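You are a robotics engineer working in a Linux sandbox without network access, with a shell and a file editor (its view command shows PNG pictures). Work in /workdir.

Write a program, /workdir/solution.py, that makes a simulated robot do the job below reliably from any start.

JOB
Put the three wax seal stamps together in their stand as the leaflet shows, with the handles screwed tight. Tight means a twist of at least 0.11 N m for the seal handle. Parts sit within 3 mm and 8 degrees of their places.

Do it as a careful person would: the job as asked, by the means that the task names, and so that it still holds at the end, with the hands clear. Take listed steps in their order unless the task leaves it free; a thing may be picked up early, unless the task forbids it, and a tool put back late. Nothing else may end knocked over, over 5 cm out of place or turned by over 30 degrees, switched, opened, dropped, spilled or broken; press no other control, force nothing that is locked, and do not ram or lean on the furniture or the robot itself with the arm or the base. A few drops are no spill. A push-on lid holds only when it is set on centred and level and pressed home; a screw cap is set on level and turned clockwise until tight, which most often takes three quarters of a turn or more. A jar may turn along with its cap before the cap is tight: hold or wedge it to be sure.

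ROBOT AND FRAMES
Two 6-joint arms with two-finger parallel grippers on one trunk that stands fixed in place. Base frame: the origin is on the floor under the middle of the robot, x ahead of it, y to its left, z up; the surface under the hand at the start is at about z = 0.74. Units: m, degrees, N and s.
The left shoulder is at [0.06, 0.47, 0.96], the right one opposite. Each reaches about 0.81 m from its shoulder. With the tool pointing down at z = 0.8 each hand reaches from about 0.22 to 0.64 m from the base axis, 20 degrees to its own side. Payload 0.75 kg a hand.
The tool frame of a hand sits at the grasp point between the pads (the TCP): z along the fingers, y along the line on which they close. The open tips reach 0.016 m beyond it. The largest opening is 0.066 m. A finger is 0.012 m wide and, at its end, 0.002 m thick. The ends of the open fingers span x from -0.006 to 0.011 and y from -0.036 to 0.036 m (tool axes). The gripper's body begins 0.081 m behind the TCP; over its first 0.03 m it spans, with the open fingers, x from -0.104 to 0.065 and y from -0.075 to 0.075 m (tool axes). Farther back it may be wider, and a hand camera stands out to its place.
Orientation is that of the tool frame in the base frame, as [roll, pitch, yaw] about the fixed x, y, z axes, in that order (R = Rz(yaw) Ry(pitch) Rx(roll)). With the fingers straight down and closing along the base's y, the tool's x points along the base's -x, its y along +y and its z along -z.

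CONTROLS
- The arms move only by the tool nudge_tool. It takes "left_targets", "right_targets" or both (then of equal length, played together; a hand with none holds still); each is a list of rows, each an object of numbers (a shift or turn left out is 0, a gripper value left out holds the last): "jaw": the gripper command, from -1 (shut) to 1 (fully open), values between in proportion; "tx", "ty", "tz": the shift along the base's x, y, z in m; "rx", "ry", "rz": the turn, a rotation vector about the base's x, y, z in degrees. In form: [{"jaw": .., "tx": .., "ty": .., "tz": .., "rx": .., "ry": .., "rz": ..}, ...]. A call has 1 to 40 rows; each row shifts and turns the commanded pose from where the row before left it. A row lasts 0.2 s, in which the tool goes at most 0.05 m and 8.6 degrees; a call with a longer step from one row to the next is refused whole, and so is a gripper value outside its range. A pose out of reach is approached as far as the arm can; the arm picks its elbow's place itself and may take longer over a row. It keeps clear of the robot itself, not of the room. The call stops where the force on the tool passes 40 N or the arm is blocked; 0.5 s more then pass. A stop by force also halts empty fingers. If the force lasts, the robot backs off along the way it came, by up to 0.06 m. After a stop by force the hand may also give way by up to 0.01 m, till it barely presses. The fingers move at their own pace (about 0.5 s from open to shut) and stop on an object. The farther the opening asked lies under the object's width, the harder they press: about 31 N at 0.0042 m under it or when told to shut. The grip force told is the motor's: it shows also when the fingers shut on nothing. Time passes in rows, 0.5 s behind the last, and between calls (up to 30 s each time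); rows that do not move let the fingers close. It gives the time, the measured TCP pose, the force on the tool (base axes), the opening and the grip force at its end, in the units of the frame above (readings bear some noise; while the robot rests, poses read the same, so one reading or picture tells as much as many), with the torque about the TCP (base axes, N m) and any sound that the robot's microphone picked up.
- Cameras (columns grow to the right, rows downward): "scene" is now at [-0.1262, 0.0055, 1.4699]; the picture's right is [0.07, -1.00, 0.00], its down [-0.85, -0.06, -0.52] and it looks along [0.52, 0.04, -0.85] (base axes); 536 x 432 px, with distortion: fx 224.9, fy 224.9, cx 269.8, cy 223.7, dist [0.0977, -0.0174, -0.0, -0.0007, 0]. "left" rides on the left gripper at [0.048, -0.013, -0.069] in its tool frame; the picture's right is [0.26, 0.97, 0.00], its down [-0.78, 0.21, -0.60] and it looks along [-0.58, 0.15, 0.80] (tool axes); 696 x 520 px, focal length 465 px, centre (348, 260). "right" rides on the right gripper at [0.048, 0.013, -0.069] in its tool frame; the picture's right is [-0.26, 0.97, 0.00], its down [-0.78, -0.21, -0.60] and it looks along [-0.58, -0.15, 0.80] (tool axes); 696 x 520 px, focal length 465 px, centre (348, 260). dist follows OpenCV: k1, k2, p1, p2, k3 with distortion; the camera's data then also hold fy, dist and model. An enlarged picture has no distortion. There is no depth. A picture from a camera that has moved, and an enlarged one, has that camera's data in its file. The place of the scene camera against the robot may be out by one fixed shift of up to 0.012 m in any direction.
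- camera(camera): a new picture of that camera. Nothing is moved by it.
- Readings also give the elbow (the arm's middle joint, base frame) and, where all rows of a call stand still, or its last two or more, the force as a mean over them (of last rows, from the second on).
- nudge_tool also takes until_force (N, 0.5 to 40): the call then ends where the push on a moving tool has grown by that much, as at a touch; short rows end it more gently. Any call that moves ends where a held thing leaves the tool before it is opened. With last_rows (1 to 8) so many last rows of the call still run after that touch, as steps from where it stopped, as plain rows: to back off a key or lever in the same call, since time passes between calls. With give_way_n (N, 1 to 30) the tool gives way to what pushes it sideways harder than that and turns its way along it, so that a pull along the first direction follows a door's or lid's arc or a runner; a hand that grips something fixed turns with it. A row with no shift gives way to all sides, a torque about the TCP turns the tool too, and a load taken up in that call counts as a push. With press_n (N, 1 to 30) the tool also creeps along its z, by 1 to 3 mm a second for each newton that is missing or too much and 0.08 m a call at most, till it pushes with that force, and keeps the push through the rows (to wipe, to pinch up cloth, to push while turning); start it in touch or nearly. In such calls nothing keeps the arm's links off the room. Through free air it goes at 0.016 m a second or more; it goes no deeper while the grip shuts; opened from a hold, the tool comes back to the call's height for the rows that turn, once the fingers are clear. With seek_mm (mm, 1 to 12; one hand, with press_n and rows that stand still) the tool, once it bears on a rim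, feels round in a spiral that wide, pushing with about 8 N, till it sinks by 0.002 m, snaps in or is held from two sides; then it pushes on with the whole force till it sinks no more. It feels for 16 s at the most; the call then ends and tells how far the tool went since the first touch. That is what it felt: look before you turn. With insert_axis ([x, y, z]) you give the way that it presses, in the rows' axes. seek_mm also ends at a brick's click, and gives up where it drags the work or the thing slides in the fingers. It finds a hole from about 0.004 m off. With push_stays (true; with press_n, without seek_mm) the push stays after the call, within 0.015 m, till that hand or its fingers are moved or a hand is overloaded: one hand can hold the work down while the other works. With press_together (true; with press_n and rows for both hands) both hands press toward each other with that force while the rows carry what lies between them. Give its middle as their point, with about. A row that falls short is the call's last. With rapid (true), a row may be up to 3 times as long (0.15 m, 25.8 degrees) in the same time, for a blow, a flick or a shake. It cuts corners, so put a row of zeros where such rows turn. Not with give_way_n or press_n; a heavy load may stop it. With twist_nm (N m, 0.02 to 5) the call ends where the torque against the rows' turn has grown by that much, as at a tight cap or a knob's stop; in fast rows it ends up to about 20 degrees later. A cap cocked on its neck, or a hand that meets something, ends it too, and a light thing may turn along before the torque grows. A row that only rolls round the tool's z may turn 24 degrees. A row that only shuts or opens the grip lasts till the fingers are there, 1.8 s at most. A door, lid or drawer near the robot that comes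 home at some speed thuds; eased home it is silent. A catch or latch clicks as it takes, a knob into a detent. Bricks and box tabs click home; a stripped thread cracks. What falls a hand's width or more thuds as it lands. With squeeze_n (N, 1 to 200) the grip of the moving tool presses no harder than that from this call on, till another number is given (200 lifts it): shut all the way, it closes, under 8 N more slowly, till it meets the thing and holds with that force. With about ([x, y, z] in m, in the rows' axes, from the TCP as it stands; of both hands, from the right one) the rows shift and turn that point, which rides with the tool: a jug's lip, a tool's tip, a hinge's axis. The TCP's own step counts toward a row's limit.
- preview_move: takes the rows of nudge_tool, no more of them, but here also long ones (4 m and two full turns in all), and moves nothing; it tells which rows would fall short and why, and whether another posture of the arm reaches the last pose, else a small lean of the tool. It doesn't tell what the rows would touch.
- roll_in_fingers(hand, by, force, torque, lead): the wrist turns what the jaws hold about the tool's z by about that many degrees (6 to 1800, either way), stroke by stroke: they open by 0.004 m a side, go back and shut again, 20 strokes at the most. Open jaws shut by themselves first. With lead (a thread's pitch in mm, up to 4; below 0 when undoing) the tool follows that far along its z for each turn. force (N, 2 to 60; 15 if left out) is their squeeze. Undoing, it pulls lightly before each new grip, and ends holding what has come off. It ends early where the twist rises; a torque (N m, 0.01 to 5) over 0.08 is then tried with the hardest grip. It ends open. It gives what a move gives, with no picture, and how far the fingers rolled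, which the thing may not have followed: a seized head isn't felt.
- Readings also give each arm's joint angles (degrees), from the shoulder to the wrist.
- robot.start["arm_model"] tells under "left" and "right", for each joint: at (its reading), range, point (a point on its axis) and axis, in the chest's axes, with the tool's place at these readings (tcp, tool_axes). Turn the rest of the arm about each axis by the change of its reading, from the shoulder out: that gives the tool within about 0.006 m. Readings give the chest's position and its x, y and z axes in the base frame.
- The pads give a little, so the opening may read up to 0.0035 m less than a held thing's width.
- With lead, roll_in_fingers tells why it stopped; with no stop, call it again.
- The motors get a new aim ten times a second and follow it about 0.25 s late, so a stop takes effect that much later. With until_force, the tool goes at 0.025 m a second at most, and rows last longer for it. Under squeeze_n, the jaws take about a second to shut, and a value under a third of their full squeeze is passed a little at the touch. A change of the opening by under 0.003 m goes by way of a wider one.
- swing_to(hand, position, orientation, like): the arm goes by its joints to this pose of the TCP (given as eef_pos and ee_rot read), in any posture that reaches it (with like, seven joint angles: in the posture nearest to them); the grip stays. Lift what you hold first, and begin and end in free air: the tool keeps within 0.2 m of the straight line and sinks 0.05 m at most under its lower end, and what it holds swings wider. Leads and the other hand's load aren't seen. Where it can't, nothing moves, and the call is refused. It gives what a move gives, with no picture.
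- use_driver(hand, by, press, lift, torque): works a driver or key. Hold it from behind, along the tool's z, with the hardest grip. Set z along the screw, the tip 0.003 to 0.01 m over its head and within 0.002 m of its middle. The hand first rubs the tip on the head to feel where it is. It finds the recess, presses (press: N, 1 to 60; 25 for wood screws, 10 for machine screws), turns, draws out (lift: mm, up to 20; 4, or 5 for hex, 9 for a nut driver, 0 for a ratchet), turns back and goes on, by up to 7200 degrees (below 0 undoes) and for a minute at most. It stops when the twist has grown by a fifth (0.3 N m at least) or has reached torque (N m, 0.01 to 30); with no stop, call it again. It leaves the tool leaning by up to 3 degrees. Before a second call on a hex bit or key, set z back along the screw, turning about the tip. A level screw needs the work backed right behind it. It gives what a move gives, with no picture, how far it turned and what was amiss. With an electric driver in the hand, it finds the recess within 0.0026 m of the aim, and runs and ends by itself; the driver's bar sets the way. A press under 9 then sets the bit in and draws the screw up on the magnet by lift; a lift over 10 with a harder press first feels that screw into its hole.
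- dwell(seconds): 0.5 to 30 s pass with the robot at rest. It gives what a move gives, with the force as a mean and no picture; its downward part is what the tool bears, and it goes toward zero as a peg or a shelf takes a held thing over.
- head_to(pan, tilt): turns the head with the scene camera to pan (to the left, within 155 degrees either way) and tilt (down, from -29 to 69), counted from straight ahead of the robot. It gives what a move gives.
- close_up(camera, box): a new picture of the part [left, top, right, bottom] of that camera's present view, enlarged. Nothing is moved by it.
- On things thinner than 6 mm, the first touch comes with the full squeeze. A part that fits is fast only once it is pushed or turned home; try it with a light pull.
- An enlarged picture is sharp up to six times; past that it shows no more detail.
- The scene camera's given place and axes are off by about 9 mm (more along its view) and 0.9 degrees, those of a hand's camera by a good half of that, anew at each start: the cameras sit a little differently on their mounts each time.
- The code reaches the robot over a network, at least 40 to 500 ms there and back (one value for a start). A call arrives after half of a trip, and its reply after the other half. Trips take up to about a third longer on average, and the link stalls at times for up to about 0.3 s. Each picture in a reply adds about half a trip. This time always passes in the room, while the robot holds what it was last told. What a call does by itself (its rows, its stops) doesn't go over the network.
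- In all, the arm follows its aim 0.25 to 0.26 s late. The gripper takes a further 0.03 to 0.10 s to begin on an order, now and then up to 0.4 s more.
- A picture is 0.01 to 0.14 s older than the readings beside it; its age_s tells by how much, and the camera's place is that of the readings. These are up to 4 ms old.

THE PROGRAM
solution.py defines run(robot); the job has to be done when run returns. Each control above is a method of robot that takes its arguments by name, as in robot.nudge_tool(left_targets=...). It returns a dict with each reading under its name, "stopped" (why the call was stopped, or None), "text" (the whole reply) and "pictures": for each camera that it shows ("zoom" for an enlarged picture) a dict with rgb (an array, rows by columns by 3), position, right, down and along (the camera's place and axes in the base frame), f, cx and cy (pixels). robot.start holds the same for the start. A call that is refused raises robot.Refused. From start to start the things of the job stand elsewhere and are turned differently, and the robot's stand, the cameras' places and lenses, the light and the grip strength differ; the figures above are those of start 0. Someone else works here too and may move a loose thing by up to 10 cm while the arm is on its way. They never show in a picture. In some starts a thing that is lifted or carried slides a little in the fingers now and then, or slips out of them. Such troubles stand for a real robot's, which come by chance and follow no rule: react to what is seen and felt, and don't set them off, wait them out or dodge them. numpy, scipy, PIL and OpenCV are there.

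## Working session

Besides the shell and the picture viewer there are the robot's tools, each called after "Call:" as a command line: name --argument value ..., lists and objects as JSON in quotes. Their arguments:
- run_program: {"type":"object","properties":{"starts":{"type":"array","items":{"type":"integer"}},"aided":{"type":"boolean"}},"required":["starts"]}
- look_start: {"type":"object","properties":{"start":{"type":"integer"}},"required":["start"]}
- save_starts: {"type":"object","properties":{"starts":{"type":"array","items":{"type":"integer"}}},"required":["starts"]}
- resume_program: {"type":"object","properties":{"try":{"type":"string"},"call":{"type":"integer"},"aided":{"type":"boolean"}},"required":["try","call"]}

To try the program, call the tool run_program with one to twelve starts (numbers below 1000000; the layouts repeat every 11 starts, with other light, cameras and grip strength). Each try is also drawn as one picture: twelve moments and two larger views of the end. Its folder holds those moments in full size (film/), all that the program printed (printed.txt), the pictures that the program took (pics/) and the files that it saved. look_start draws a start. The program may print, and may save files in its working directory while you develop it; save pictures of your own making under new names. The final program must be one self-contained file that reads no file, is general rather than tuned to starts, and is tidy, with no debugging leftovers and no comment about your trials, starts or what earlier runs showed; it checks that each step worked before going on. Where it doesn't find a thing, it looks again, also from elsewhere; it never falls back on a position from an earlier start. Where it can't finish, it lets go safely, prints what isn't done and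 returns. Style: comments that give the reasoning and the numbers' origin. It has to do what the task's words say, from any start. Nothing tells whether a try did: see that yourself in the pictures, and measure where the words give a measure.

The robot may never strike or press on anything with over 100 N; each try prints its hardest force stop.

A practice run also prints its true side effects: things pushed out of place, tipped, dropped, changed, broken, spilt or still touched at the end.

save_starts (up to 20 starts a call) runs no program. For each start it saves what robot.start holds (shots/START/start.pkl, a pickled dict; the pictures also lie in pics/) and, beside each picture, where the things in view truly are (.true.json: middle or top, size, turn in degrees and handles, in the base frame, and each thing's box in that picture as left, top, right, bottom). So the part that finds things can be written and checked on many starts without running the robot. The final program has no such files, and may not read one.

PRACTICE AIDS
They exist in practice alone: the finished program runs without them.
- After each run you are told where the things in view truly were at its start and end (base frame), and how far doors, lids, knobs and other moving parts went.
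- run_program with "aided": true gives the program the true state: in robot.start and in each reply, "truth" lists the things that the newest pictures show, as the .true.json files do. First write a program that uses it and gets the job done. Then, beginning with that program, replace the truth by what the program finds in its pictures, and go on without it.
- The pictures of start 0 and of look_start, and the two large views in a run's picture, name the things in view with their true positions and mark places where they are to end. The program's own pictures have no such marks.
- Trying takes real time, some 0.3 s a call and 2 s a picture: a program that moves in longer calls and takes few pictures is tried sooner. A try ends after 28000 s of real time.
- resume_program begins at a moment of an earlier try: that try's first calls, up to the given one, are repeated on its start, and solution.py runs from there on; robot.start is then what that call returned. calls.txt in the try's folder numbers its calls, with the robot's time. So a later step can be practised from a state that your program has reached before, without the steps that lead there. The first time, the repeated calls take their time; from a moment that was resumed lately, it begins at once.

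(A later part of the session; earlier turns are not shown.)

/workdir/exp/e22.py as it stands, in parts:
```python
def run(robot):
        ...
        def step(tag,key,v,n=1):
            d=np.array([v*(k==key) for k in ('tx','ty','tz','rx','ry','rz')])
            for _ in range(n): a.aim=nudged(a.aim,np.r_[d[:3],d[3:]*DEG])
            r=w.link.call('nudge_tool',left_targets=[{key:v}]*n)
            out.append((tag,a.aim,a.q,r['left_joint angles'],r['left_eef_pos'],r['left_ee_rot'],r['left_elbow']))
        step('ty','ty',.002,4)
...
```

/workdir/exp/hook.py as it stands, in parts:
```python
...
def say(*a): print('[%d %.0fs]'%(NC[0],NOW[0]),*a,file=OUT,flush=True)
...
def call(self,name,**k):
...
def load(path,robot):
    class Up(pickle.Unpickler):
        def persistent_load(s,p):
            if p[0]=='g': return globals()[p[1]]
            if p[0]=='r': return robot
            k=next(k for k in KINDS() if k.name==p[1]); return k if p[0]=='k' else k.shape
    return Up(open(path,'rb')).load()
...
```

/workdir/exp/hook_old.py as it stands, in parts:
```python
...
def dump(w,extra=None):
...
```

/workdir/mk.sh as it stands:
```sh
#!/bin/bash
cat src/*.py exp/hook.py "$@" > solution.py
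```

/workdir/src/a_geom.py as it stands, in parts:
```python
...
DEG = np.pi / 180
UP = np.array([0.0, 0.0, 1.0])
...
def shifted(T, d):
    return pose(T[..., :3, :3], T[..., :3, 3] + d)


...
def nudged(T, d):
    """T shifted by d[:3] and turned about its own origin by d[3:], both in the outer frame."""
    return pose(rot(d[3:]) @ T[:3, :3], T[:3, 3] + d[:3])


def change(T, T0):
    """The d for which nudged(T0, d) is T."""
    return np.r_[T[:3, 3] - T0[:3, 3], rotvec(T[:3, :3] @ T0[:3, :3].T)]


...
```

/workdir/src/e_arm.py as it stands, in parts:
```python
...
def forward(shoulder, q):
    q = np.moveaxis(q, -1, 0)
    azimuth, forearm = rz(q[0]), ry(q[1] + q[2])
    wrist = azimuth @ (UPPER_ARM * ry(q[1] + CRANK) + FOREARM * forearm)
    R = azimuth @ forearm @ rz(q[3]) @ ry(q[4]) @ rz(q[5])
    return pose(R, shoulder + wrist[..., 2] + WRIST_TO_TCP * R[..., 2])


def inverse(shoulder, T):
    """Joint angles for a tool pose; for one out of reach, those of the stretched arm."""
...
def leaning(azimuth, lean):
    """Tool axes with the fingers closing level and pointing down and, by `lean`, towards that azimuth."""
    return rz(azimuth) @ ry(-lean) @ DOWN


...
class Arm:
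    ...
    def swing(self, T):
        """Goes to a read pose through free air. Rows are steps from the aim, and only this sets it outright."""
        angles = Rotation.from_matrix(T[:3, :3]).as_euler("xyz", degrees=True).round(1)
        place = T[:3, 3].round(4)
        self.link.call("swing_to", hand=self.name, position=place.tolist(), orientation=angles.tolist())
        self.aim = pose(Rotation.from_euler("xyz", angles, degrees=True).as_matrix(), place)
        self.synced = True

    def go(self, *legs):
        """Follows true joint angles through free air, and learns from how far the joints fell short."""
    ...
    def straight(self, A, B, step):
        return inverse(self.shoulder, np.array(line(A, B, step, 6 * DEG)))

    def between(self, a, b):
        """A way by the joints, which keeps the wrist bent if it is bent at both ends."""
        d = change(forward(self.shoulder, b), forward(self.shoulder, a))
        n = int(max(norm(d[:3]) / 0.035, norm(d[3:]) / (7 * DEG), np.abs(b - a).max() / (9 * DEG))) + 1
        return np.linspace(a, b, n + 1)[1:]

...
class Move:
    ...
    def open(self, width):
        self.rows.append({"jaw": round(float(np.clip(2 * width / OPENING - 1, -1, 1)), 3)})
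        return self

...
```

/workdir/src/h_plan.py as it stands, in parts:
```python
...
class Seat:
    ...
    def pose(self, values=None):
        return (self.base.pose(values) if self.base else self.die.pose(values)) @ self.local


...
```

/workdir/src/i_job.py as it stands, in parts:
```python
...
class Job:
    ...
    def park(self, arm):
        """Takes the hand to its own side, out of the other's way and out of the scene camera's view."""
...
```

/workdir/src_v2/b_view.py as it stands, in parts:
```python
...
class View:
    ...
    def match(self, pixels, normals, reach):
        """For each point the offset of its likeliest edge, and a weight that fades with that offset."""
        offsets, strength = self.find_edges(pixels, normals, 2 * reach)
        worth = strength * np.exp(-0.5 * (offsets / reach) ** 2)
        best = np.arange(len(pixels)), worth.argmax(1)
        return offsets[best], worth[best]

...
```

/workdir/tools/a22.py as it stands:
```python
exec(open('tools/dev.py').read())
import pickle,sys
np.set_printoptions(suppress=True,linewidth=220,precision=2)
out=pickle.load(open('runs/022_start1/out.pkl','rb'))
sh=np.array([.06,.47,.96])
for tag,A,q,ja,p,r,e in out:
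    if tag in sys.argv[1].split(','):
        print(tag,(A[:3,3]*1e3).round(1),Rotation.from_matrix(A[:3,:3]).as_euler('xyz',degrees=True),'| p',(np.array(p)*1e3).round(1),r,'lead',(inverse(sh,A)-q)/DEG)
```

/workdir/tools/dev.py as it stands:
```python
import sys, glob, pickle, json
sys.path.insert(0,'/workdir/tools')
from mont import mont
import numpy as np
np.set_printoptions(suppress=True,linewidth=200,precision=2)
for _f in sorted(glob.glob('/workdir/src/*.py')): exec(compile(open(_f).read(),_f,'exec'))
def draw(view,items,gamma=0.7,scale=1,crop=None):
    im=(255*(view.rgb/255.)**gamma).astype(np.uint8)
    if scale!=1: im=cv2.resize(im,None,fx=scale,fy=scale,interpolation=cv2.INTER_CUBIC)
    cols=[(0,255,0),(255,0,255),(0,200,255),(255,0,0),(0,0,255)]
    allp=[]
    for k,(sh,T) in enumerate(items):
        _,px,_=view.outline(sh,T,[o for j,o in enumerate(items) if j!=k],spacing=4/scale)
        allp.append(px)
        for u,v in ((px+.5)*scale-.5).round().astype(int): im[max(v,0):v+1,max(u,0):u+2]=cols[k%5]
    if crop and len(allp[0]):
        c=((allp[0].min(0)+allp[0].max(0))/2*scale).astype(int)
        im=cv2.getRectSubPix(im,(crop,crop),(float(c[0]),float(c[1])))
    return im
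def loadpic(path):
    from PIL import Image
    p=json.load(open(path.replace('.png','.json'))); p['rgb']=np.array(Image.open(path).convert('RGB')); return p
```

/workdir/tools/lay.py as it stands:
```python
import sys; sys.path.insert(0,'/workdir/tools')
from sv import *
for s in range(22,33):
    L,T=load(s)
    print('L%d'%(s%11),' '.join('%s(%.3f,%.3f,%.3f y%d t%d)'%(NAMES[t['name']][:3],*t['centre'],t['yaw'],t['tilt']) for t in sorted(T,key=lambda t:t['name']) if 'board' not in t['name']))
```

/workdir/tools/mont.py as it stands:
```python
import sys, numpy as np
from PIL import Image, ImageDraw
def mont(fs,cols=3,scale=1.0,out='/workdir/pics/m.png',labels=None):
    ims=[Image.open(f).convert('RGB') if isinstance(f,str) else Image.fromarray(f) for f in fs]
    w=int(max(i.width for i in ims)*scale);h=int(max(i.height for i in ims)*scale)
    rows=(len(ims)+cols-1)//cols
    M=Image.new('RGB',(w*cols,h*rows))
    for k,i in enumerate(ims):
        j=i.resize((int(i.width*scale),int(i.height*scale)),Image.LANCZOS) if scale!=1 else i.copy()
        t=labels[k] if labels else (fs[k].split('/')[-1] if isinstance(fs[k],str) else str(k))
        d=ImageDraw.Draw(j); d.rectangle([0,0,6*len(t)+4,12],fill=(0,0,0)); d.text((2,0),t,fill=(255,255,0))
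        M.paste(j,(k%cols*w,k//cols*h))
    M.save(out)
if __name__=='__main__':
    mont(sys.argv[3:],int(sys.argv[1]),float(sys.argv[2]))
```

```bash
cd /workdir && python3 tools/a22.py tz,rz,rx | cut -c1-130 | awk '{print $1,$2,$3,$4,$5,$6,$7,$8,$9,$10,$11,$12,$13,$14,$15,$16,$17}' | sed 's/lead.*//' ; python3 - <<'E'
import pickle,numpy as np
np.set_printoptions(suppress=True,linewidth=220,precision=1)
for s in (1,6):
  out,_=pickle.load(open('/workdir/runs/021_start%d/out.pkl'%s,'rb'))
  for arm in 'lr':
    for tag,j in (('s',1),('e',2),('w',0),('p.15',4),('p.6',4)):
        o=[x for x in out if x[0][0]==arm and x[1]==tag]
        p=np.array([x[5] for x in o])*1e3; d=np.diff(p,axis=0)
        u=np.linalg.svd(d)[2][0]
        print(s,arm,tag,'steps mm',d@u)
E
```

```text
rz [500.3 470.2 900.4] [ 180. 20. -177.] | p [497.2 471.5 884.8] [179.8, 17.8, -177.2] 
rz [500.3 470.2 900.4] [ 180. 20. -176.9] | p [497.1 471.4 884.9] [179.8, 17.8, -177.2] 
rz [500.3 470.2 900.4] [ 180. 20. -176.8] | p [497. 471.2 884.9] [-180.0, 17.8, -176.9] 
rz [500.3 470.2 900.4] [ 180. 20. -176.7] | p [497.1 471.2 885. ] [180.0, 17.8, -176.8]
rz [500.3 470.2 900.4] [-180. 20. -176.6] | p [496.9 471.1 885. ] [180.0, 17.8, -176.8] 
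rz [500.3 470.2 900.4] [-180. 20. -176.5] | p [496.8 471.1 885. ] [180.0, 17.8, -176.8] 
rz [500.3 470.2 900.4] [-180. 20. -176.4] | p [496.8 471.6 885.1] [179.9, 17.9, -176.2] 
rz [500.3 470.2 900.4] [-180. 20. -176.3] | p [496.8 471.5 885.3] [179.9, 17.9, -176.3] 
rz [500.3 470.2 900.4] [ 180. 20. -176.2] | p [496.8 471.4 885.6] [179.9, 17.9, -176.3] 
rz [500.3 470.2 900.4] [ 180. 20. -176.1] | p [496.8 471.3 885.8] [179.9, 17.9, -176.3] 
rz [500.3 470.2 900.4] [ 180. 20. -176.] | p [496.8 471.3 885.9] [179.9, 17.9, -176.3] 
rz [500.3 470.2 900.4] [ 180. 20. -175.9] | p [496.8 471.7 886.1] [179.7, 18.0, -175.8] 
rz [500.3 470.2 900.4] [-180. 20. -175.8] | p [496.7 471.7 886. ] [179.7, 18.0, -175.8] 
rz [500.3 470.2 900.4] [-180. 20. -175.7] | p [496.7 471.6 886.2] [179.7, 18.0, -175.8] 
rz [500.3 470.2 900.4] [-180. 20. -175.6] | p [496.8 471.5 886.3] [179.7, 18.0, -175.8] 
rz [500.3 470.2 900.4] [-180. 20. -175.5] | p [496.8 471.5 886.4] [179.7, 18.1, -175.8] 
rz [500.3 470.2 900.4] [ 180. 20. -175.4] | p [496.8 471.4 886.6] [179.7, 18.1, -175.8] 
rz [500.3 470.2 900.4] [ 180. 20. -175.3] | p [496.9 471.4 886.8] [179.6, 18.1, -175.3] 
rz [500.3 470.2 900.4] [ 180. 20. -175.2] | p [496.8 471.3 886.8] [179.6, 18.1, -175.3] 
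rz [500.3 470.2 900.4] [ 180. 20. -175.1] | p [496.7 471.3 886.8] [179.6, 18.2, -175.3] 
rz [500.3 470.2 900.4] [-180. 20. -175.] | p [496.6 471.2 886.8] [179.6, 18.2, -175.3] 
rz [500.3 470.2 900.4] [-180. 20. -174.9] | p [496.5 471.1 886.9] [179.6, 18.2, -175.3] 
rz [500.3 470.2 900.4] [-180. 20. -174.8] | p [496.1 470.6 886.9] [179.9, 18.0, -174.9] 
rz [500.3 470.2 900.4] [-180. 20. -174.7] | p [496.2 470.8 887.1] [179.8, 18.1, -175.0] 
rz [500.3 470.2 900.4] [ 180. 20. -174.6] | p [496.4 470.7 887.3] [179.8, 18.1, -175.0] 
rz [500.3 470.2 900.4] [180. 20. 180.] | p [497. 468.9 887.6] [-179.9, 18.2, 180.0] 
rx [500.3 470.2 900.4] [176.81 19.97 178.91] | p [497. 470.8 888.2] [177.0, 18.2, 178.9] 
rx [500.3 470.2 900.4] [176.7 19.97 178.87] | p [497. 470.7 888.3] [177.0, 18.2, 178.9] 
rx [500.3 470.2 900.4] [176.6 19.97 178.84] | p [497. 470.7 888.5] [177.0, 18.2, 178.9] 
rx [500.3 470.2 900.4] [176.49 19.97 178.8 ] | p [497.1 470.6 888.6] [177.0, 18.2, 178.9] 
rx [500.3 470.2 900.4] [176.38 19.96 178.76] | p [497.4 470.8 888.5] [176.3, 18.4, 178.7] 
rx [500.3 470.2 900.4] [176.28 19.96 178.73] | p [497.4 470.8 888.6] [176.3, 18.4, 178.7] 
rx [500.3 470.2 900.4] [176.17 19.96 178.69] | p [497.3 470.8 888.6] [176.3, 18.4, 178.7] 
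rx [500.3 470.2 900.4] [176.06 19.96 178.65] | p [497.3 470.7 888.7] [176.3, 18.4, 178.7] 
rx [500.3 470.2 900.4] [175.96 19.95 178.62] | p [497.3 470.7 888.7] [176.3, 18.4, 178.7] 
rx [500.3 470.2 900.4] [175.85 19.95 178.58] | p [497.1 470.7 888.8] [175.9, 18.4, 178.7] 
rx [500.3 470.2 900.4] [175.74 19.95 178.55] | p [497.1 470.7 888.9] [175.8, 18.4, 178.7] 
rx [500.3 470.2 900.4] [175.64 19.95 178.51] | p [497.2 470.6 889. ] [175.8, 18.4, 178.7] 
rx [500.3 470.2 900.4] [175.53 19.94 178.47] | p [497.4 470.6 889.3] [175.8, 18.4, 178.7] 
rx [500.3 470.2 900.4] [175.43 19.94 178.44] | p [497.3 470.7 889.5] [175.4, 18.4, 178.6] 
rx [500.3 470.2 900.4] [175.32 19.94 178.4 ] | p [497.3 470.8 889.6] [175.4, 18.4, 178.6] 
rx [500.3 470.2 900.4] [175.21 19.94 178.36] | p [497.4 470.8 889.7] [175.4, 18.4, 178.5] 
rx [500.3 470.2 900.4] [175.11 19.93 178.33] | p [497.4 470.7 889.8] [175.3, 18.4, 178.5] 
rx [500.3 470.2 900.4] [175. 19.93 178.29] | p [497.4 470.7 889.8] [175.3, 18.4, 178.5] 
rx [500.3 470.2 900.4] [174.89 19.93 178.26] | p [497.3 470.6 890.1] [174.9, 18.4, 178.5] 
rx [500.3 470.2 900.4] [174.79 19.92 178.22] | p [497.3 470.6 890.2] [174.9, 18.4, 178.5] 
rx [500.3 470.2 900.4] [174.68 19.92 178.18] | p [497.4 470.5 890.3] [174.9, 18.4, 178.4] 
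rx [500.3 470.2 900.4] [174.57 19.92 178.15] | p [497.4 470.4 890.4] [174.9, 18.4, 178.4] 
rx [500.3 470.2 900.4] [174.47 19.91 178.11] | p [497.4 470.4 890.4] [174.9, 18.4, 178.4] 
rx [500.3 470.2 900.4] [174.36 19.91 178.07] | p [497.5 471.5 890.7] [174.4, 18.5, 178.4] 
rx [500.3 470.2 900.4] [174.26 19.91 178.04] | p [497.5 471.4 890.7] [174.4, 18.5, 178.4] 
rx [500.3 470.2 900.4] [180. 20. 180.] | p [496.6 469.4 889.4] [179.7, 18.1, 180.0] 
tz [500.3 470.2 850.4] [180. 20. 180.] | p [499.4 469. 848.9] [180.0, 19.4, -179.9] 
tz [500.3 470.2 850.1] [180. 20. 180.] | p [499.1 469.1 848.5] [179.9, 19.4, -179.9] 
tz [500.3 470.2 849.8] [180. 20. 180.] | p [498.7 469. 848.2] [179.9, 19.3, -179.9] 
tz [500.3 470.2 849.5] [180. 20. 180.] | p [499. 469.4 847.1] [180.0, 19.3, -179.9] 
tz [500.3 470.2 849.2] [180. 20. 180.] | p [498.8 469.5 846.8] [179.9, 19.3, -179.9] 
tz [500.3 470.2 848.9] [180. 20. 180.] | p [498.6 469.7 845.9] [179.9, 19.2, -179.9] 
tz [500.3 470.2 848.6] [180. 20. 180.] | p [498.4 469.8 845.7] [179.9, 19.2, -179.9] 
tz [500.3 470.2 848.3] [180. 20. 180.] | p [498.3 469.8 845.5] [179.9, 19.2, -179.9] 
tz [500.3 470.2 848. ] [180. 20. 180.] | p [498.3 469.8 845.6] [179.9, 19.2, -179.9] 
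tz [500.3 470.2 847.7] [180. 20. 180.] | p [498.2 469.8 845.5] [179.9, 19.1, -179.9] 
tz [500.3 470.2 847.4] [180. 20. 180.] | p [498.6 469.8 845.1] [179.9, 19.3, -179.9] 
tz [500.3 470.2 847.1] [180. 20. 180.] | p [498.3 469.9 844.5] [179.9, 19.2, -179.9] 
tz [500.3 470.2 846.8] [180. 20. 180.] | p [498.2 469.9 844.3] [179.9, 19.2, -179.9] 
tz [500.3 470.2 846.5] [180. 20. 180.] | p [498.4 469.9 844.1] [179.9, 19.3, -179.9] 
tz [500.3 470.2 846.2] [180. 20. 180.] | p [498.6 469.9 843.9] [179.9, 19.3, -179.9] 
tz [500.3 470.2 845.9] [180. 20. 180.] | p [498.4 470. 843.7] [179.9, 19.2, -179.9] 
tz [500.3 470.2 845.6] [180. 20. 180.] | p [498.3 470. 843.5] [179.9, 19.2, -179.9] 
tz [500.3 470.2 845.3] [180. 20. 180.] | p [498.3 469.8 843.2] [179.9, 19.3, -179.9] 
tz [500.3 470.2 845. ] [180. 20. 180.] | p [498.1 469.9 842.9] [179.9, 19.2, -179.9] 
tz [500.3 470.2 844.7] [180. 20. 180.] | p [497.6 470.1 841.1] [179.9, 19.0, -179.9] 
tz [500.3 470.2 844.4] [180. 20. 180.] | p [497.7 470.1 841.1] [179.9, 19.0, -179.9] 
1 l s steps mm [-0.4  2.9 -0.1  1.4  8.1  1.   3.4  0.4 -1.2  0.3  0.6  0.2 -0.6 -0.6  0.3 -0.7 -5.  -0.9 -7.1 -0.4 -3.7 -1.9 -2.1 -1.4  0.8  0.1  0.3  0.4 -0.3  0.3 -0. ]
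1 l e steps mm [-2.8 -2.1 -2.1 -2.9 -0.5 -0.1  2.9  0.7  1.4  1.9  2.6  2.3  0.4  2.6  1.4  0.4  4.2 -1.  -1.5 -3.2  0.1 -2.8 -0.5]
1 l w steps mm [-0.1 -0.1 -0.9 -1.  -1.2 -0.1  0.1  0.   0.1  1.4  0.5  1.2  0.9  1.   0.4  0.6  1.7  0.1  0.  -0.1 -0.2 -1.  -0.9]
1 l p.15 steps mm [-2.7 -0.  -0.6 -0.1 -1.  -2.6  0.2  0.1 -0.6 -0.3 -0.   0.4  1.8 -0.2  0.   0.7  1.8 -0.3  0.2  1.3  1.4 -0.3 -0.   0.4  2.1 -0.2  0.1  1.9 -0.3 -1.2 -0.6  0.1 -0.6 -0.3 -2.7  0.1 -0.3 -1.5 -0. ]
1 l p.6 steps mm [-3.9 -0.5  0.2  2.4  2.   1.8  3.2  0.8 -0.  -3.8 -1.3]
1 r s steps mm [-2.8  0.3 -2.5 -0.9 -8.3 -0.2 -3.8 -1.4  0.3  2.  -1.3 -0.1  1.5  0.3  0.5  0.1  4.8 -0.2  2.1  3.   9.1 -0.7  3.6  1.4  0.9 -0.3  1.5 -0.2 -0.5  0.1  0.7]
1 r e steps mm [-2.8 -5.1 -0.2 -1.3 -3.7  1.2  0.7  1.6  4.8  1.   4.8 -0.2  0.2  5.2  0.8  2.3  0.7  0.4 -3.5 -0.9 -4.2 -0.4 -4.5]
1 r w steps mm [-0.   0.7  1.5  1.3  0.1  0.1  0.2  0.1  0.1 -2.7 -0.2 -0.4 -1.6 -0.4 -0.8 -0.6 -1.6 -0.1  0.  -0.1  0.4  1.5  0.1]
1 r p.15 steps mm [ 1.4  5.1  0.2  0.1  0.9  0.   1.   1.9 -0.1 -0.5 -0.3 -1.1  0.1  1.1  0.1 -0.3 -0.8  0.  -0.7  0.  -2.2  0.4  0.2  0.  -3.2 -0.9  0.3  0.  -1.1  0.6  2.9  0.1  0.1  1.7 -0.2 -0.1  0.3  1.2  0.2]
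1 r p.6 steps mm [-1.7 -3.5  1.6  0.8  4.8  1.4  1.2  0.7 -0.2 -2.6 -4.4]
6 l s steps mm [-0.7 -1.6 -0.9 -3.3 -4.4 -2.7 -3.9  0.1  0.   0.1  0.2  0.2  0.   0.1  1.2  0.2  0.7  6.8  1.1  2.5  2.1  7.5  1.5 -0.5  0.2 -0.4  0.3  0.2  0.9 -0.8  0.5]
6 l e steps mm [-0.7 -2.7 -3.6 -2.1 -0.5 -0.6  0.1  1.1  3.6  0.2  4.4  0.   3.8 -0.1  3.9  0.   3.5 -1.9 -0.6 -3.3 -1.9 -1.2 -1.1]
6 l w steps mm [-0.4 -0.8 -0.5 -0.1 -1.3 -0.1 -0.1 -0.   0.  -0.2  0.8  0.1  1.7  0.8  1.1  1.   0.6  0.9  0.  -0.4 -0.1 -0.5 -0.9]
6 l p.15 steps mm [-2.7 -3.  -0.4 -0.   1.2 -0.1 -0.2 -1.2 -0.2 -0.1 -0.2  0.8  0.1  0.6  1.1  1.7 -0.4 -0.3 -0.1  0.  -0.7  0.   0.   2.5 -0.2 -0.8 -0.1  0.   2.1 -0.1 -1.1 -0.3 -2.4 -0.1  1.9  0.1 -1.  -2.8 -0.1]
6 l p.6 steps mm [-1.9 -2.9  3.   1.4  0.5  2.7  2.8  3.3 -2.4 -2.6 -2.4]
6 r s steps mm [ 0.5 -1.2  0.  -9.8 -0.2 -1.8 -6.  -0.2  0.6 -0.2  0.  -0.8 -0.6  0.9  2.6  3.6 -1.  -0.6  1.3  6.3  4.1  6.8  0.2  0.7  0.3  0.3  0.2  0.6 -0.1 -0.5 -1.3]
6 r e steps mm [-0.8 -1.4 -3.4 -1.7 -3.5 -0.6 -0.   3.9  1.1  0.2  2.4  4.9  1.   2.   3.   0.   0.2  0.3 -0.2 -0.1 -3.4 -2.6  0.1]
6 r w steps mm [ 0.   1.5  0.6  0.8  0.5  0.1  0.   0.1  0.1 -2.1 -1.  -0.1 -1.1 -1.2 -0.1 -1.8 -0.6 -0.2 -0.   0.   0.1  0.6  1.1]
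6 r p.15 steps mm [-0.2  0.3 -0.2  0.2  1.9 -0.2  0.   1.6  0.1  0.1 -0.2  0.3  0.  -2.7  0.   0.1  1.6  0.6 -0.7 -2.5  0.2  0.2 -1.7 -0.2 -1.2 -0.2 -1.5  0.2 -1.3  1.7  1.4  0.   1.5  0.   2.4  0.6  0.   1.5 -0.1]
6 r p.6 steps mm [-3.  -3.4  0.5  3.7  3.1  0.5  2.4  1.3 -1.4 -2.1 -2.9]
```

```bash
cd /workdir && cat > exp/e23.py <<'E'

def run(robot):
    job=Job(robot); w=job.world; out=[]
    try:
        for a in job.arms: job.park(a)
        a=job.arms[0]; e=np.eye(6)
        def row(B):
            d=change(B,a.aim); d=np.r_[d[:3].round(4),(d[3:]/DEG).round(2)]
            a.aim=nudged(a.aim,np.r_[d[:3],d[3:]*DEG]); return dict(zip(('tx','ty','tz','rx','ry','rz'),d.tolist()))
        def joint(A,d): return forward(a.shoulder,inverse(a.shoulder,A)+np.array(d)*DEG)
        def send(tag,poses):
            r=w.link.call('nudge_tool',left_targets=[row(B) for B in poses])
            out.append((tag,a.aim,a.q,r['left_joint angles'],r['left_eef_pos'],r['left_ee_rot'],r['left_elbow']))
        def series(tag,A,d,n,wig,first):
            send(tag+'0',[nudged(A,d*first*k/3) for k in (1,2,3)])
            for k in range(1,n+1):
                B=nudged(A,d*(first+k)); send(tag,([joint(B,wig)] if wig is not None else [])+[B])
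        T=pose(leaning(0,20*DEG),(.5003,.4702,.9004)); a.swing(T)
        send('x',[shifted(T,UP*.005*k) for k in range(1,9)]+[shifted(T,UP*.005*k) for k in range(7,-1,-1)]+[T,joint(T,-e[1]*1.0)]); A=a.aim
        series('tyS',A,e[1]*.0002,20,-e[1]*.7,30); send('x',[A])
        series('tyR',A,e[1]*.0002,20,e[5]*2.5,30); send('x',[A])
        series('rxS',A,e[3]*.1*DEG,20,-e[1]*.7,30); send('x',[A]); send('x',[T])
        series('rx',T,e[3]*.07*DEG,30,None,43); send('x',[T])
        T=pose(leaning(-40*DEG,22*DEG),(.54,.08,.88)); a.go(a.between(a.q,inverse(a.shoulder,shifted(T,UP*.02)))); a.go(a.straight(a.pose(),T,.004))
        A=joint(a.aim,-e[1]*1.0); send('x',[A])
        for k in list(range(1,15))+list(range(13,-10,-1)):
            B=joint(A,e[4]*.12*k); send('pS',[joint(B,-e[1]*.7),B])
    except Exception: say(traceback.format_exc()); print('EXC')
    pickle.dump(out,open('out.pkl','wb'))
E
./mk.sh exp/e23.py
```

```text
(no output)
```

Call:
run_program --starts '[1]' --aided true

```text
start 1: the program ran to its end; ended at 175 s after 143 calls; force stops 0; side effects: none; picture: runs/023_start1/film.png
truly, at the start (base frame, m): square seal die middle [0.374, -0.067, 0.761], turned -110.0 degrees; seal collar middle [0.667, 0.317, 0.746], turned -123.0 degrees; hexagonal seal die middle [0.602, 0.198, 0.77], turned 109.0 degrees; seal collar middle [0.478, 0.22, 0.755], turned 77.0 degrees; oblong seal die middle [0.365, 0.316, 0.761], turned 23.0 degrees; seal collar middle [0.622, -0.273, 0.746], turned 40.0 degrees; seal handle middle [0.598, -0.212, 0.785], turned -34.0 degrees; seal handle middle [0.373, 0.188, 0.776], turned -17.0 degrees; seal handle middle [0.52, -0.136, 0.785], turned 78.0 degrees; seal stand middle [0.54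, 0.02, 0.76], turned -90.0 degrees; seal project board middle [0.515, 0.02, 0.748], turned -90.0 degrees
truly, at the end (base frame, m): square seal die middle [0.374, -0.067, 0.761], turned -110.0 degrees; seal collar middle [0.667, 0.317, 0.746], turned -123.0 degrees; hexagonal seal die middle [0.602, 0.198, 0.77], turned 109.0 degrees; seal collar middle [0.478, 0.22, 0.755], turned 77.0 degrees; oblong seal die middle [0.365, 0.316, 0.761], turned 23.0 degrees; seal collar middle [0.622, -0.273, 0.746], turned 40.0 degrees; seal handle middle [0.598, -0.212, 0.785], turned -34.0 degrees; seal handle middle [0.373, 0.188, 0.776], turned -17.0 degrees; seal handle middle [0.52, -0.136, 0.785], turned 78.0 degrees; seal stand middle [0.54, 0.02, 0.76], turned -90.0 degrees; seal project board middle [0.515, 0.02, 0.748], turned -90.0 degrees; wax seal leaflet middle [0.786, 0.017, 0.873], turned -80.0 degrees
```

```bash
cd /workdir && cat > tools/a23.py <<'E'
exec(open('tools/dev.py').read())
import pickle,sys
np.set_printoptions(suppress=True,linewidth=220,precision=2)
out=pickle.load(open('runs/023_start1/out.pkl','rb'))
sh=np.array([.06,.47,.96])
def get(t): return [x for x in out if x[0]==t]
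for t in('tyS','tyR'):
    o=get(t); print(t,'aim y',np.array([x[1][1,3]*1e3 for x in o])-470); print('    y',np.array([x[4][1]*1e3 for x in o])-470); print('    x',np.array([x[4][0]*1e3 for x in o])-490);print('    z',np.array([x[4][2]*1e3 for x in o])-890)
for t in('rxS','rx'):
    o=get(t); print(t,'aim',np.array([Rotation.from_matrix(x[1][:3,:3]).as_euler('xyz',degrees=True)[0] for x in o])-170); print('  got',np.array([x[5][0] for x in o])-170); print('    y',np.array([x[4][1]*1e3 for x in o])-470)
o=get('pS'); p=np.array([x[4] for x in o])*1e3; u=np.array([np.cos(-40*DEG),np.sin(-40*DEG),0])
print('aim r',(np.array([x[1][:3,3] for x in o])*1e3-p[0])@u); print('got r',(p-p[0])@u); print('z',p[:,2]-p[0,2]); print('t',(p-p[0])@np.cross(UP,u)); print('pitch',np.array([x[5][1] for x in o]))
E
python3 tools/a23.py
```

```text
tyS aim y [ 6.4  6.6  6.8  7.   7.2  7.4  7.6  7.8  8.   8.2  8.4  8.6  8.8  9.   9.2  9.4  9.6  9.8 10.  10.2]
    y [5.6 5.7 5.7 5.9 6.  6.1 6.2 6.8 7.  8.2 8.3 8.5 8.5 8.8 9.  9.2 9.4 9.4 9.4 9.4]
    x [8.7 8.9 8.7 8.7 8.7 8.5 8.6 8.5 8.4 8.3 8.3 8.1 8.3 8.3 8.1 8.3 8.2 7.9 7.9 7.9]
    z [8.3 8.4 8.4 8.4 8.4 8.4 8.2 8.4 8.4 8.5 8.5 8.5 8.7 8.5 8.5 8.6 8.8 8.7 8.8 8.9]
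tyR aim y [ 6.4  6.6  6.8  7.   7.2  7.4  7.6  7.8  8.   8.2  8.4  8.6  8.8  9.   9.2  9.4  9.6  9.8 10.  10.2]
    y [ 5.3  5.4  5.6  6.3  6.2  6.8  6.7  7.   7.   7.2  7.5  7.8  7.7  7.9  8.4  8.5  8.9  9.   9.7 10. ]
    x [7.9 7.8 7.9 8.3 7.9 7.7 8.  7.8 8.6 9.1 8.7 8.4 8.7 8.6 8.5 8.1 8.  8.2 8.6 8.7]
    z [8.5 8.5 9.  9.4 9.3 9.  9.2 9.2 9.5 9.7 9.6 9.5 9.6 9.6 9.7 9.5 9.6 9.6 9.7 9.8]
rxS aim [6.68 6.57 6.47 6.36 6.25 6.14 6.04 5.93 5.82 5.72 5.61 5.5  5.4  5.29 5.18 5.07 4.97 4.86 4.75 4.65]
  got [6.7 6.4 6.5 6.5 6.4 6.2 5.9 6.  5.8 5.8 5.8 5.8 5.5 5.4 5.2 5.1 5.  5.  4.8 4.8]
    y [0.2 0.7 0.7 0.2 0.6 1.2 1.7 1.3 1.4 1.5 1.3 1.3 0.9 1.1 0.8 1.1 1.4 1.4 1.2 1.3]
rx aim [6.72 6.65 6.57 6.5  6.42 6.35 6.28 6.2  6.13 6.05 5.98 5.9  5.83 5.75 5.68 5.61 5.53 5.46 5.38 5.31 5.23 5.16 5.08 5.01 4.94 4.86 4.79 4.71 4.64 4.56]
  got [6.7 6.7 6.7 6.7 6.7 6.7 6.7 6.7 5.9 6.2 6.2 6.2 6.2 5.9 5.9 5.9 5.9 5.9 5.7 5.7 5.5 5.2 5.2 5.1 5.1 5.1 4.9 4.9 4.8 4.8]
    y [1.2 1.1 1.  1.  0.9 0.9 0.9 0.9 1.3 0.6 0.6 0.6 0.6 1.4 1.2 1.2 1.1 1.  1.6 1.1 1.2 1.5 1.5 1.4 1.5 1.5 1.4 1.3 1.2 1.2]
aim r [ 4.4   4.04  3.68  3.26  2.9   2.48  2.12  1.7   1.34  0.98  0.56  0.2  -0.22 -0.58 -0.22  0.2   0.56  0.98  1.34  1.7   2.12  2.48  2.9   3.26  3.68  4.04  4.4   4.82  5.1   5.52  5.88  6.24  6.66  7.02  7.44  7.8
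  8.16]
got r [ 0.    0.64 -0.11 -0.81 -0.89 -0.6  -1.93 -1.47 -2.04 -3.09 -2.75 -3.76 -4.08 -4.75 -3.69 -3.64 -3.89 -2.93 -3.68 -2.02 -1.15 -2.   -1.27 -0.18 -0.3   0.31  1.33  1.29  1.84  2.14  1.82  2.    3.13  3.37  3.76  3.35
  4.47]
z [ 0.   0.4 -0.9 -1.  -0.9 -0.1 -0.4  0.   0.  -0.9 -0.4 -1.6 -1.6 -1.2 -0.6 -0.3 -0.2  0.4 -0.1  0.2  0.6  0.4  0.9  1.1  2.1  2.1  2.6  2.6  2.   2.1  2.5  2.8  3.4  3.5  3.6  3.   3.9]
t [ 0.    0.01 -0.49 -0.28 -0.49 -1.15 -0.97 -1.36 -1.45 -1.29 -1.39 -1.59 -1.2  -1.5  -1.66 -1.88 -1.43 -1.8  -1.52 -1.17 -1.75 -1.81 -1.59 -2.11 -1.82 -1.3  -1.89 -2.31 -1.72 -1.47 -1.86 -1.45 -1.55 -2.   -1.68 -1.5
 -1.6 ]
pitch [21.4 21.5 21.4 21.1 21.1 21.2 20.8 21.  20.8 20.4 20.5 20.3 20.2 20.  20.3 20.3 20.3 20.5 20.4 20.8 21.1 20.9 21.1 21.4 21.3 21.5 21.8 21.8 22.  22.1 22.1 22.1 22.4 22.5 22.6 22.6 22.8]
```

```bash
cd /workdir
python3 tools/lay.py | head -130 | cut -c1-260; cat tools/mock.py; grep -h -i "out of reach" runs/020_start*/dbg.txt | head -3; python3 - <<'E'
import pickle,collections
c=collections.Counter()
import re
for s in (1,2,6,9):
    for x in pickle.load(open('/workdir/runs/020_start%d/log.pkl'%s,'rb')):
        for l in x[2]['text'].split('\n'):
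            if not re.match(r'(left|right|chest|head|time)[ _:]',l): c[x[0],re.sub(r'[-\d.]+','#',l)[:330],str(x[2].get('stopped'))[:100]]+=1
for k,v in c.items(): print(v,k)
E
```

```text
L0 hex(0.267,0.261,0.761 y69 t0) obl(0.505,0.195,0.770 y31 t0) col(0.351,0.055,0.746 y-98 t0) col(0.481,-0.233,0.755 y-68 t0) col(0.597,-0.006,0.755 y13 t0) han(0.526,-0.244,0.785 y-120 t0) han(0.578,0.224,0.785 y124 t0) han(0.307,-0.098,0.776 y-71 t0) sta(0.5
L1 hex(0.602,0.198,0.770 y109 t0) obl(0.365,0.316,0.761 y23 t0) col(0.667,0.317,0.746 y-123 t0) col(0.478,0.220,0.755 y77 t0) col(0.622,-0.273,0.746 y40 t0) han(0.598,-0.212,0.785 y-34 t0) han(0.373,0.188,0.776 y-17 t0) han(0.520,-0.136,0.785 y78 t0) sta(0.540
L2 hex(0.580,0.274,0.770 y142 t0) obl(0.345,0.102,0.761 y65 t0) col(0.384,0.237,0.746 y91 t0) col(0.481,-0.114,0.755 y-114 t0) col(0.439,-0.243,0.755 y130 t0) han(0.379,-0.062,0.753 y85 t87) han(0.315,0.266,0.776 y136 t0) han(0.452,0.160,0.785 y116 t0) sta(0.5
L3 hex(0.565,-0.248,0.770 y43 t0) obl(0.488,0.232,0.770 y-146 t0) col(0.661,0.120,0.755 y162 t0) col(0.447,0.098,0.748 y89 t90) col(0.479,0.038,0.755 y15 t0) han(0.695,-0.190,0.755 y95 t95) han(0.548,0.269,0.776 y-19 t0) han(0.383,0.001,0.776 y29 t0) sta(0.590
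L4 hex(0.631,-0.160,0.765 y-112 t25) obl(0.590,0.185,0.770 y74 t0) col(0.438,0.260,0.755 y54 t0) col(0.508,-0.132,0.755 y17 t0) col(0.383,0.066,0.746 y-170 t0) han(0.535,-0.281,0.754 y-3 t90) han(0.354,0.202,0.776 y101 t0) han(0.305,-0.149,0.776 y-104 t0) sta(
L5 hex(0.510,0.369,0.761 y-175 t0) obl(0.337,0.117,0.761 y-145 t0) col(0.628,-0.099,0.746 y137 t0) col(0.596,0.319,0.746 y15 t0) col(0.604,-0.191,0.755 y53 t0) han(0.457,0.028,0.785 y5 t0) han(0.523,0.270,0.785 y101 t0) han(0.445,-0.281,0.753 y-1 t83) sta(0.54
L6 hex(0.356,-0.123,0.761 y-100 t0) obl(0.369,-0.011,0.761 y115 t0) col(0.532,-0.129,0.755 y-12 t0) col(0.571,0.212,0.755 y135 t0) col(0.384,-0.196,0.746 y180 t0) han(0.561,-0.234,0.785 y24 t0) han(0.337,0.158,0.776 y-169 t0) han(0.470,0.109,0.785 y-163 t0) st
L7 hex(0.413,0.273,0.761 y66 t0) obl(0.539,0.211,0.770 y12 t0) col(0.584,0.215,0.755 y-1 t0) col(0.343,0.131,0.746 y43 t0) col(0.417,-0.053,0.755 y-97 t0) han(0.593,-0.246,0.785 y-30 t0) han(0.345,-0.007,0.776 y-125 t0) han(0.371,-0.184,0.776 y-176 t0) sta(0.5
L8 hex(0.416,-0.178,0.761 y40 t0) obl(0.605,0.330,0.761 y-121 t0) col(0.537,-0.104,0.755 y-111 t0) col(0.580,0.378,0.746 y-174 t0) col(0.682,0.120,0.748 y-91 t90) han(0.504,-0.048,0.785 y-34 t0) han(0.424,0.010,0.776 y61 t0) han(0.552,-0.174,0.785 y72 t0) sta(
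L9 hex(0.570,-0.204,0.770 y-84 t0) obl(0.498,0.226,0.770 y-77 t0) col(0.626,0.276,0.748 y-92 t90) col(0.519,0.284,0.755 y-56 t0) col(0.641,-0.131,0.746 y112 t0) han(0.336,0.004,0.776 y31 t0) han(0.365,0.231,0.776 y-146 t0) han(0.367,-0.190,0.776 y-23 t0) sta(0
L10 hex(0.606,-0.084,0.770 y104 t0) obl(0.416,0.236,0.761 y-100 t0) col(0.399,0.076,0.748 y87 t90) col(0.595,0.153,0.755 y-110 t0) col(0.542,-0.225,0.755 y-77 t0) han(0.572,-0.281,0.785 y169 t0) han(0.521,0.176,0.785 y-109 t0) han(0.353,-0.278,0.776 y11 t0) st
import sys,time,traceback; sys.path.insert(0,'/workdir/tools')
import dev
from dev import *
VERB=int(__import__('os').environ.get('V',0))
class Mock:
    class Refused(Exception): pass
    def __init__(s,start,poses,seed=0,moves=0,slips=0):
        s.start=dict(start); s.T=dict(enumerate(poses)); s.rng=np.random.default_rng(seed); s.t=0; s.pics=0; s.log=[]; s.moves=moves; s.slips=slips; s.hits=set()
def setq(arm,q):
    T=forward(arm.shoulder,q); r=arm.link.reading
    r[arm.name+'_eef_pos']=T[:3,3]; r[arm.name+'_ee_rot']=Rotation.from_matrix(T[:3,:3]).as_euler('xyz',degrees=True)
def things(w): return [w.stand,w.board,w.leaflet]+w.parts
def tp(m,i):
    T=m.T[i]
    return T[0].pose()@T[1] if isinstance(T,tuple) else T
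def note(m,*a):
    m.log.append(' '.join(map(str,a)))
def desc(arm,axes=None):
    T=arm.pose(); q=arm.q/DEG; az=heading(np.cross(T[:3,1],UP)*-1 if 0 else -np.cross(UP,T[:3,1]))
    lean=np.arctan2(T[:3,2]@[np.cos(az),np.sin(az),0],-T[2,2])
    return '%s az%.0f l%.0f b%.0f'%(arm.name[0],az/DEG,lean/DEG,q[2]-CRANK/DEG)
_aim=Move._aim
def aim(self,taut):
    n=len(self.rows); _aim(self,taut)
    self.rows[-1]['q']=self.q.copy()
Move._aim=aim
def settle(m,w,kind,T):
    st=m.T[0]; c=apply(T,kind.middle)
    if lean_of(T)<(10 if 'handle' in kind.name else 40)*DEG: R=rot(np.cross(T[:3,2],UP))@T[:3,:3]
    elif lean_of(T)>75*DEG: R=T[:3,:3]
    else: R=rz(heading(T[:3,2]))@kind.rests[-1][0][:3,:3]
    l=apply(inv(st),T[:3,3])
    if abs(l[0])<.002 and min(abs(l[1]-y) for y in(-.06,0,.06))<.002:
        return pose(R,np.r_[T[:3,3][:2],st[2,3]+POCKET_FLOOR+(0 if kind.period else BOSS if kind is COLLAR else STUD-.003)])
    b=apply(inv(m.T[1]),c); z=.749 if abs(b[0])<.1 and abs(b[1])<.265 else .74
    return shifted(kind.resting(R),np.r_[c[:2],z])
def run_(self,**o):
    arm=self.arm; m=arm.link.robot; w=m.w; th=things(w); m.t+=.7
    for r in self.rows:
        m.t+=.2
        held=[i for i,T in m.T.items() if isinstance(T,tuple) and T[0] is arm]
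        if 'q' in r:
            q=r['q']; assert np.isfinite(q).all()
            if q[2]-CRANK<20*DEG or q[4]<8*DEG or q[4]>125*DEG or abs(q[3])>170*DEG or abs(q[5])>172*DEG: m.hits.add('LIMIT %s'%(q/DEG).round(-1))
            setq(arm,q)
            room=Room.__new__(Room); room.table=.74
            room.obstacles={'%s%d'%(th[i],i):(th[i].kind.solids,T) for i,T in m.T.items() if not isinstance(T,tuple)}
            room.add_hand([a for a in w.arms if a is not arm][0])
            b=hand_balls(arm,arm.width+(.004 if arm.width<.03 and arm.load is None else 0))
            for o_,sh in room.leeway(arm.pose()[None],b).items():
                if sh.min()<=0 and not(arm.width<.028 and not held and 'handle' in str(o_)): m.hits.add('HIT %s by %s at %s'%(o_,arm.name,arm.pose()[:3,3].round(2)))
            if held and m.slips and arm.pose()[2,3]>.83 and m.rng.random()<.01 and 'handle' not in str(th[held[0]]):
                i=held[0]; m.slips-=1; T=tp(m,i); T=pose(rz(m.rng.random()*6.3)@th[i].kind.rests[m.rng.choice([0,-1])][0][:3,:3],T[:3,3]+m.rng.normal(size=3)*.02)
                m.T[i]=settle(m,w,th[i].kind,T); note(m,'SLIP',th[i],m.T[i][:3,3].round(3),int(lean_of(m.T[i])/DEG)); arm.link.reading[arm.name+'_gripper_width']=0.; arm.synced=False
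                raise Halted('left the tool')
        if 'jaw' in r:
            wd=(r['jaw']+1)/2*OPENING; m.t+=.6
            if wd==0:
                for i in range(3,12):
                    if not isinstance(m.T[i],tuple) and norm(apply(m.T[i],UP*th[i].kind.grip)-apply(arm.pose(),PAD))<.007:
                        wd=th[i].kind.width-.001
                        if not any(s.part is th[i] for s in m.job.seats):
                            note(m,'pick',th[i],m.T[i][:2,3].round(2),'t%d'%(lean_of(m.T[i])/DEG),desc(arm)); m.T[i]=(arm,inv(arm.pose())@m.T[i])
            else:
                for i in held:
                    T=tp(m,i); m.T[i]=settle(m,w,th[i].kind,T); m.log[-1]+=' -> %s t%d %s'%(m.T[i][:2,3].round(2),lean_of(T)/DEG,desc(arm))
            arm.link.reading[arm.name+'_gripper_width']=wd
Move.run=run_
def swing(self,T): setq(self,inverse(self.shoulder,T)); self.aim=T; self.synced=True
Arm.swing=swing
Link.call=lambda s,n,**k:None
def shoot(self,arm=None,zoom=1): self.link.robot.pics+=1; return Shot(None,None,arm)
World.shoot=shoot; World.overlook=lambda s,p:shoot(s); World.find_mount=lambda s,a:True
def see(self,shot,thing,least=0,tries=0):
    m=self.link.robot; th=things(self); i=th.index(thing)
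    if thing.kind.width and thing.loose and m.moves and shot.arm is not None and norm(shot.arm.pose()[:3,3]-m.T[i][:3,3])<.07 and m.rng.random()<.1:
        for _ in range(50):
            d=m.rng.uniform(.04,.1)*unit(np.r_[m.rng.normal(size=2),0]); T=shifted(m.T[i],d); p=T[:3,3]
            if all(norm((p-m.T[j][:3,3])[:2])>.04 for j in range(3,12) if j!=i and not isinstance(m.T[j],tuple)) and beyond(self.stand,p)>.03 and abs(beyond(self.board,p))>.018 and min(norm((p-a.shoulder)[:2]) for a in self.arms)<.7 and p[0]>.25 and p[0]<self.leaflet.pose()[0,3]-.04:
                m.T[i]=settle(m,self,thing.kind,T); m.moves-=1; note(m,'MOVED',thing,p.round(2)); break
    T=tp(m,i)
    if norm((T-thing.pose())[:3,3])>.015: return False
    base=thing.base.pose() if thing.base is not None else pose(p=UP*self.table)
    if thing.kind.width and not thing.kind.period and thing.base is not None:   # spin can't be seen
        L=thing.pose(); T=pose(rot(np.cross(L[:3,2],T[:3,2]))@L[:3,:3],T[:3,3])
    self.belief.value[thing]=inv(base)@T; return True
World.see=see
class FS:
    def __init__(s,w,shot): s.w=w; s.shot=shot
    def take_stock(s): pass
    def large(s,t,xs): t.put(None,shifted(s.w.link.robot.T[things(s.w).index(t)],-UP*.74),np.eye(6)*1e-6)
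    def parts(s):
        for t in s.w.parts:
            if not t.found:
                m=s.w.link.robot; i=things(s.w).index(t); T=m.T[i]
                if t.kind is COLLAR and lean_of(T)>.5 and T[:3,2]@(T[:3,3]-m.T[1][:3,3])<0: m.T[i]=T@pose(ry(np.pi),UP*COLLAR_LENGTH)
                s.large(t,0)
dev.Search=FS
_screw=Job.screw
def screw(self,seat):
    _screw(self,seat); note(self.world.link.robot,'   screw',seat.part,len(seat.twists),'strokes',desc([a for a in self.arms if not a.parked][0]))
Job.screw=screw
def lower(self,arm,h,_l=Job.lower):
    _l(self,arm,h); setq(arm,inverse(arm.shoulder,shifted(arm.pose(),UP*.002))); return 0
Job.lower=lower
_nm=Job.next_move
def nm(self,seat):
    p=_nm(self,seat); note(self.world.link.robot,'[%.1f]'%p.choose(aside=not p.direct)); return p
Job.next_move=nm
_post=Job.take_post
def post_(self,*a):
    r=_post(self,*a)
    if not r: note(self.world.link.robot,'NOPOST')
    return r
Job.take_post=post_
def play(s,seed=0,moves=0,slips=0,edit=None):
    start,poses=pickle.load(open(f'/workdir/tools/lay{s}.pkl','rb'))
    if edit: poses=edit(poses)
    m=Mock(start,poses,seed,moves,slips); job=Job(m); m.w=job.world; m.job=job; t=time.time()
    dev.print=lambda *a:note(m,*a)
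    try: job.begin(); job.assemble()
    except Exception: note(m,traceback.format_exc())
    undone=[x.kind.name for x in job.seats if not x.done]
    n=sum(l.startswith('pick') for l in m.log)
    print('L%d seed %d'%(s%11,seed),'UNDONE %s'%undone if undone else 'ok','picks',n,'sim %.0f pics %d cpu %.0f'%(m.t,m.pics,time.time()-t),sorted(m.hits)[:4],flush=True)
    if VERB or undone: print('\n'.join('    '+l for l in m.log).replace(']\n    pick','] pick'))
if __name__=='__main__':
    for s in map(int,sys.argv[1:]): play(s)
[144 265s]   next_move RAISED the collar is out of reach
[154 278s]   next_move RAISED the collar is out of reach
[208 364s]   next_move RAISED the collar is out of reach
527 ('camera', 'taken', 'None')
783 ('close_up', '# times; it has an f, cx and cy of its own', 'None')
1 ('nudge_tool', 'stopped in row # (right hand): the held thing left the tool; the commanded pose is now the measured one', 'stopped in row 9 (right hand): the held thing left the tool; the commanded pose is now the measured ')
1 ('nudge_tool', 'stopped in row # (left hand): the held thing left the tool; the commanded pose is now the measured one', 'stopped in row 1 (left hand): the held thing left the tool; the commanded pose is now the measured o')
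1 ('nudge_tool', 'the right upper arm leant on something, up to # N', 'stopped in row 6 (right hand): the arm was blocked (upper arm on something outside); the commanded p')
1 ('nudge_tool', 'hardest press of base, trunk or arm so far: # N', 'stopped in row 6 (right hand): the arm was blocked (upper arm on something outside); the commanded p')
1 ('nudge_tool', 'stops so far: #', 'stopped in row 6 (right hand): the arm was blocked (upper arm on something outside); the commanded p')
1 ('nudge_tool', 'stopped in row # (right hand): the arm was blocked (upper arm on something outside); the commanded pose is now the measured one', 'stopped in row 6 (right hand): the arm was blocked (upper arm on something outside); the commanded p')
2 ('nudge_tool', 'the right upper arm leant on something, up to # N', 'None')
229 ('nudge_tool', 'hardest press of base, trunk or arm so far: # N', 'None')
229 ('nudge_tool', 'stops so far: #', 'None')
1 ('swing_to', 'hardest press of base, trunk or arm so far: # N', 'None')
1 ('swing_to', 'stops so far: #', 'None')
```

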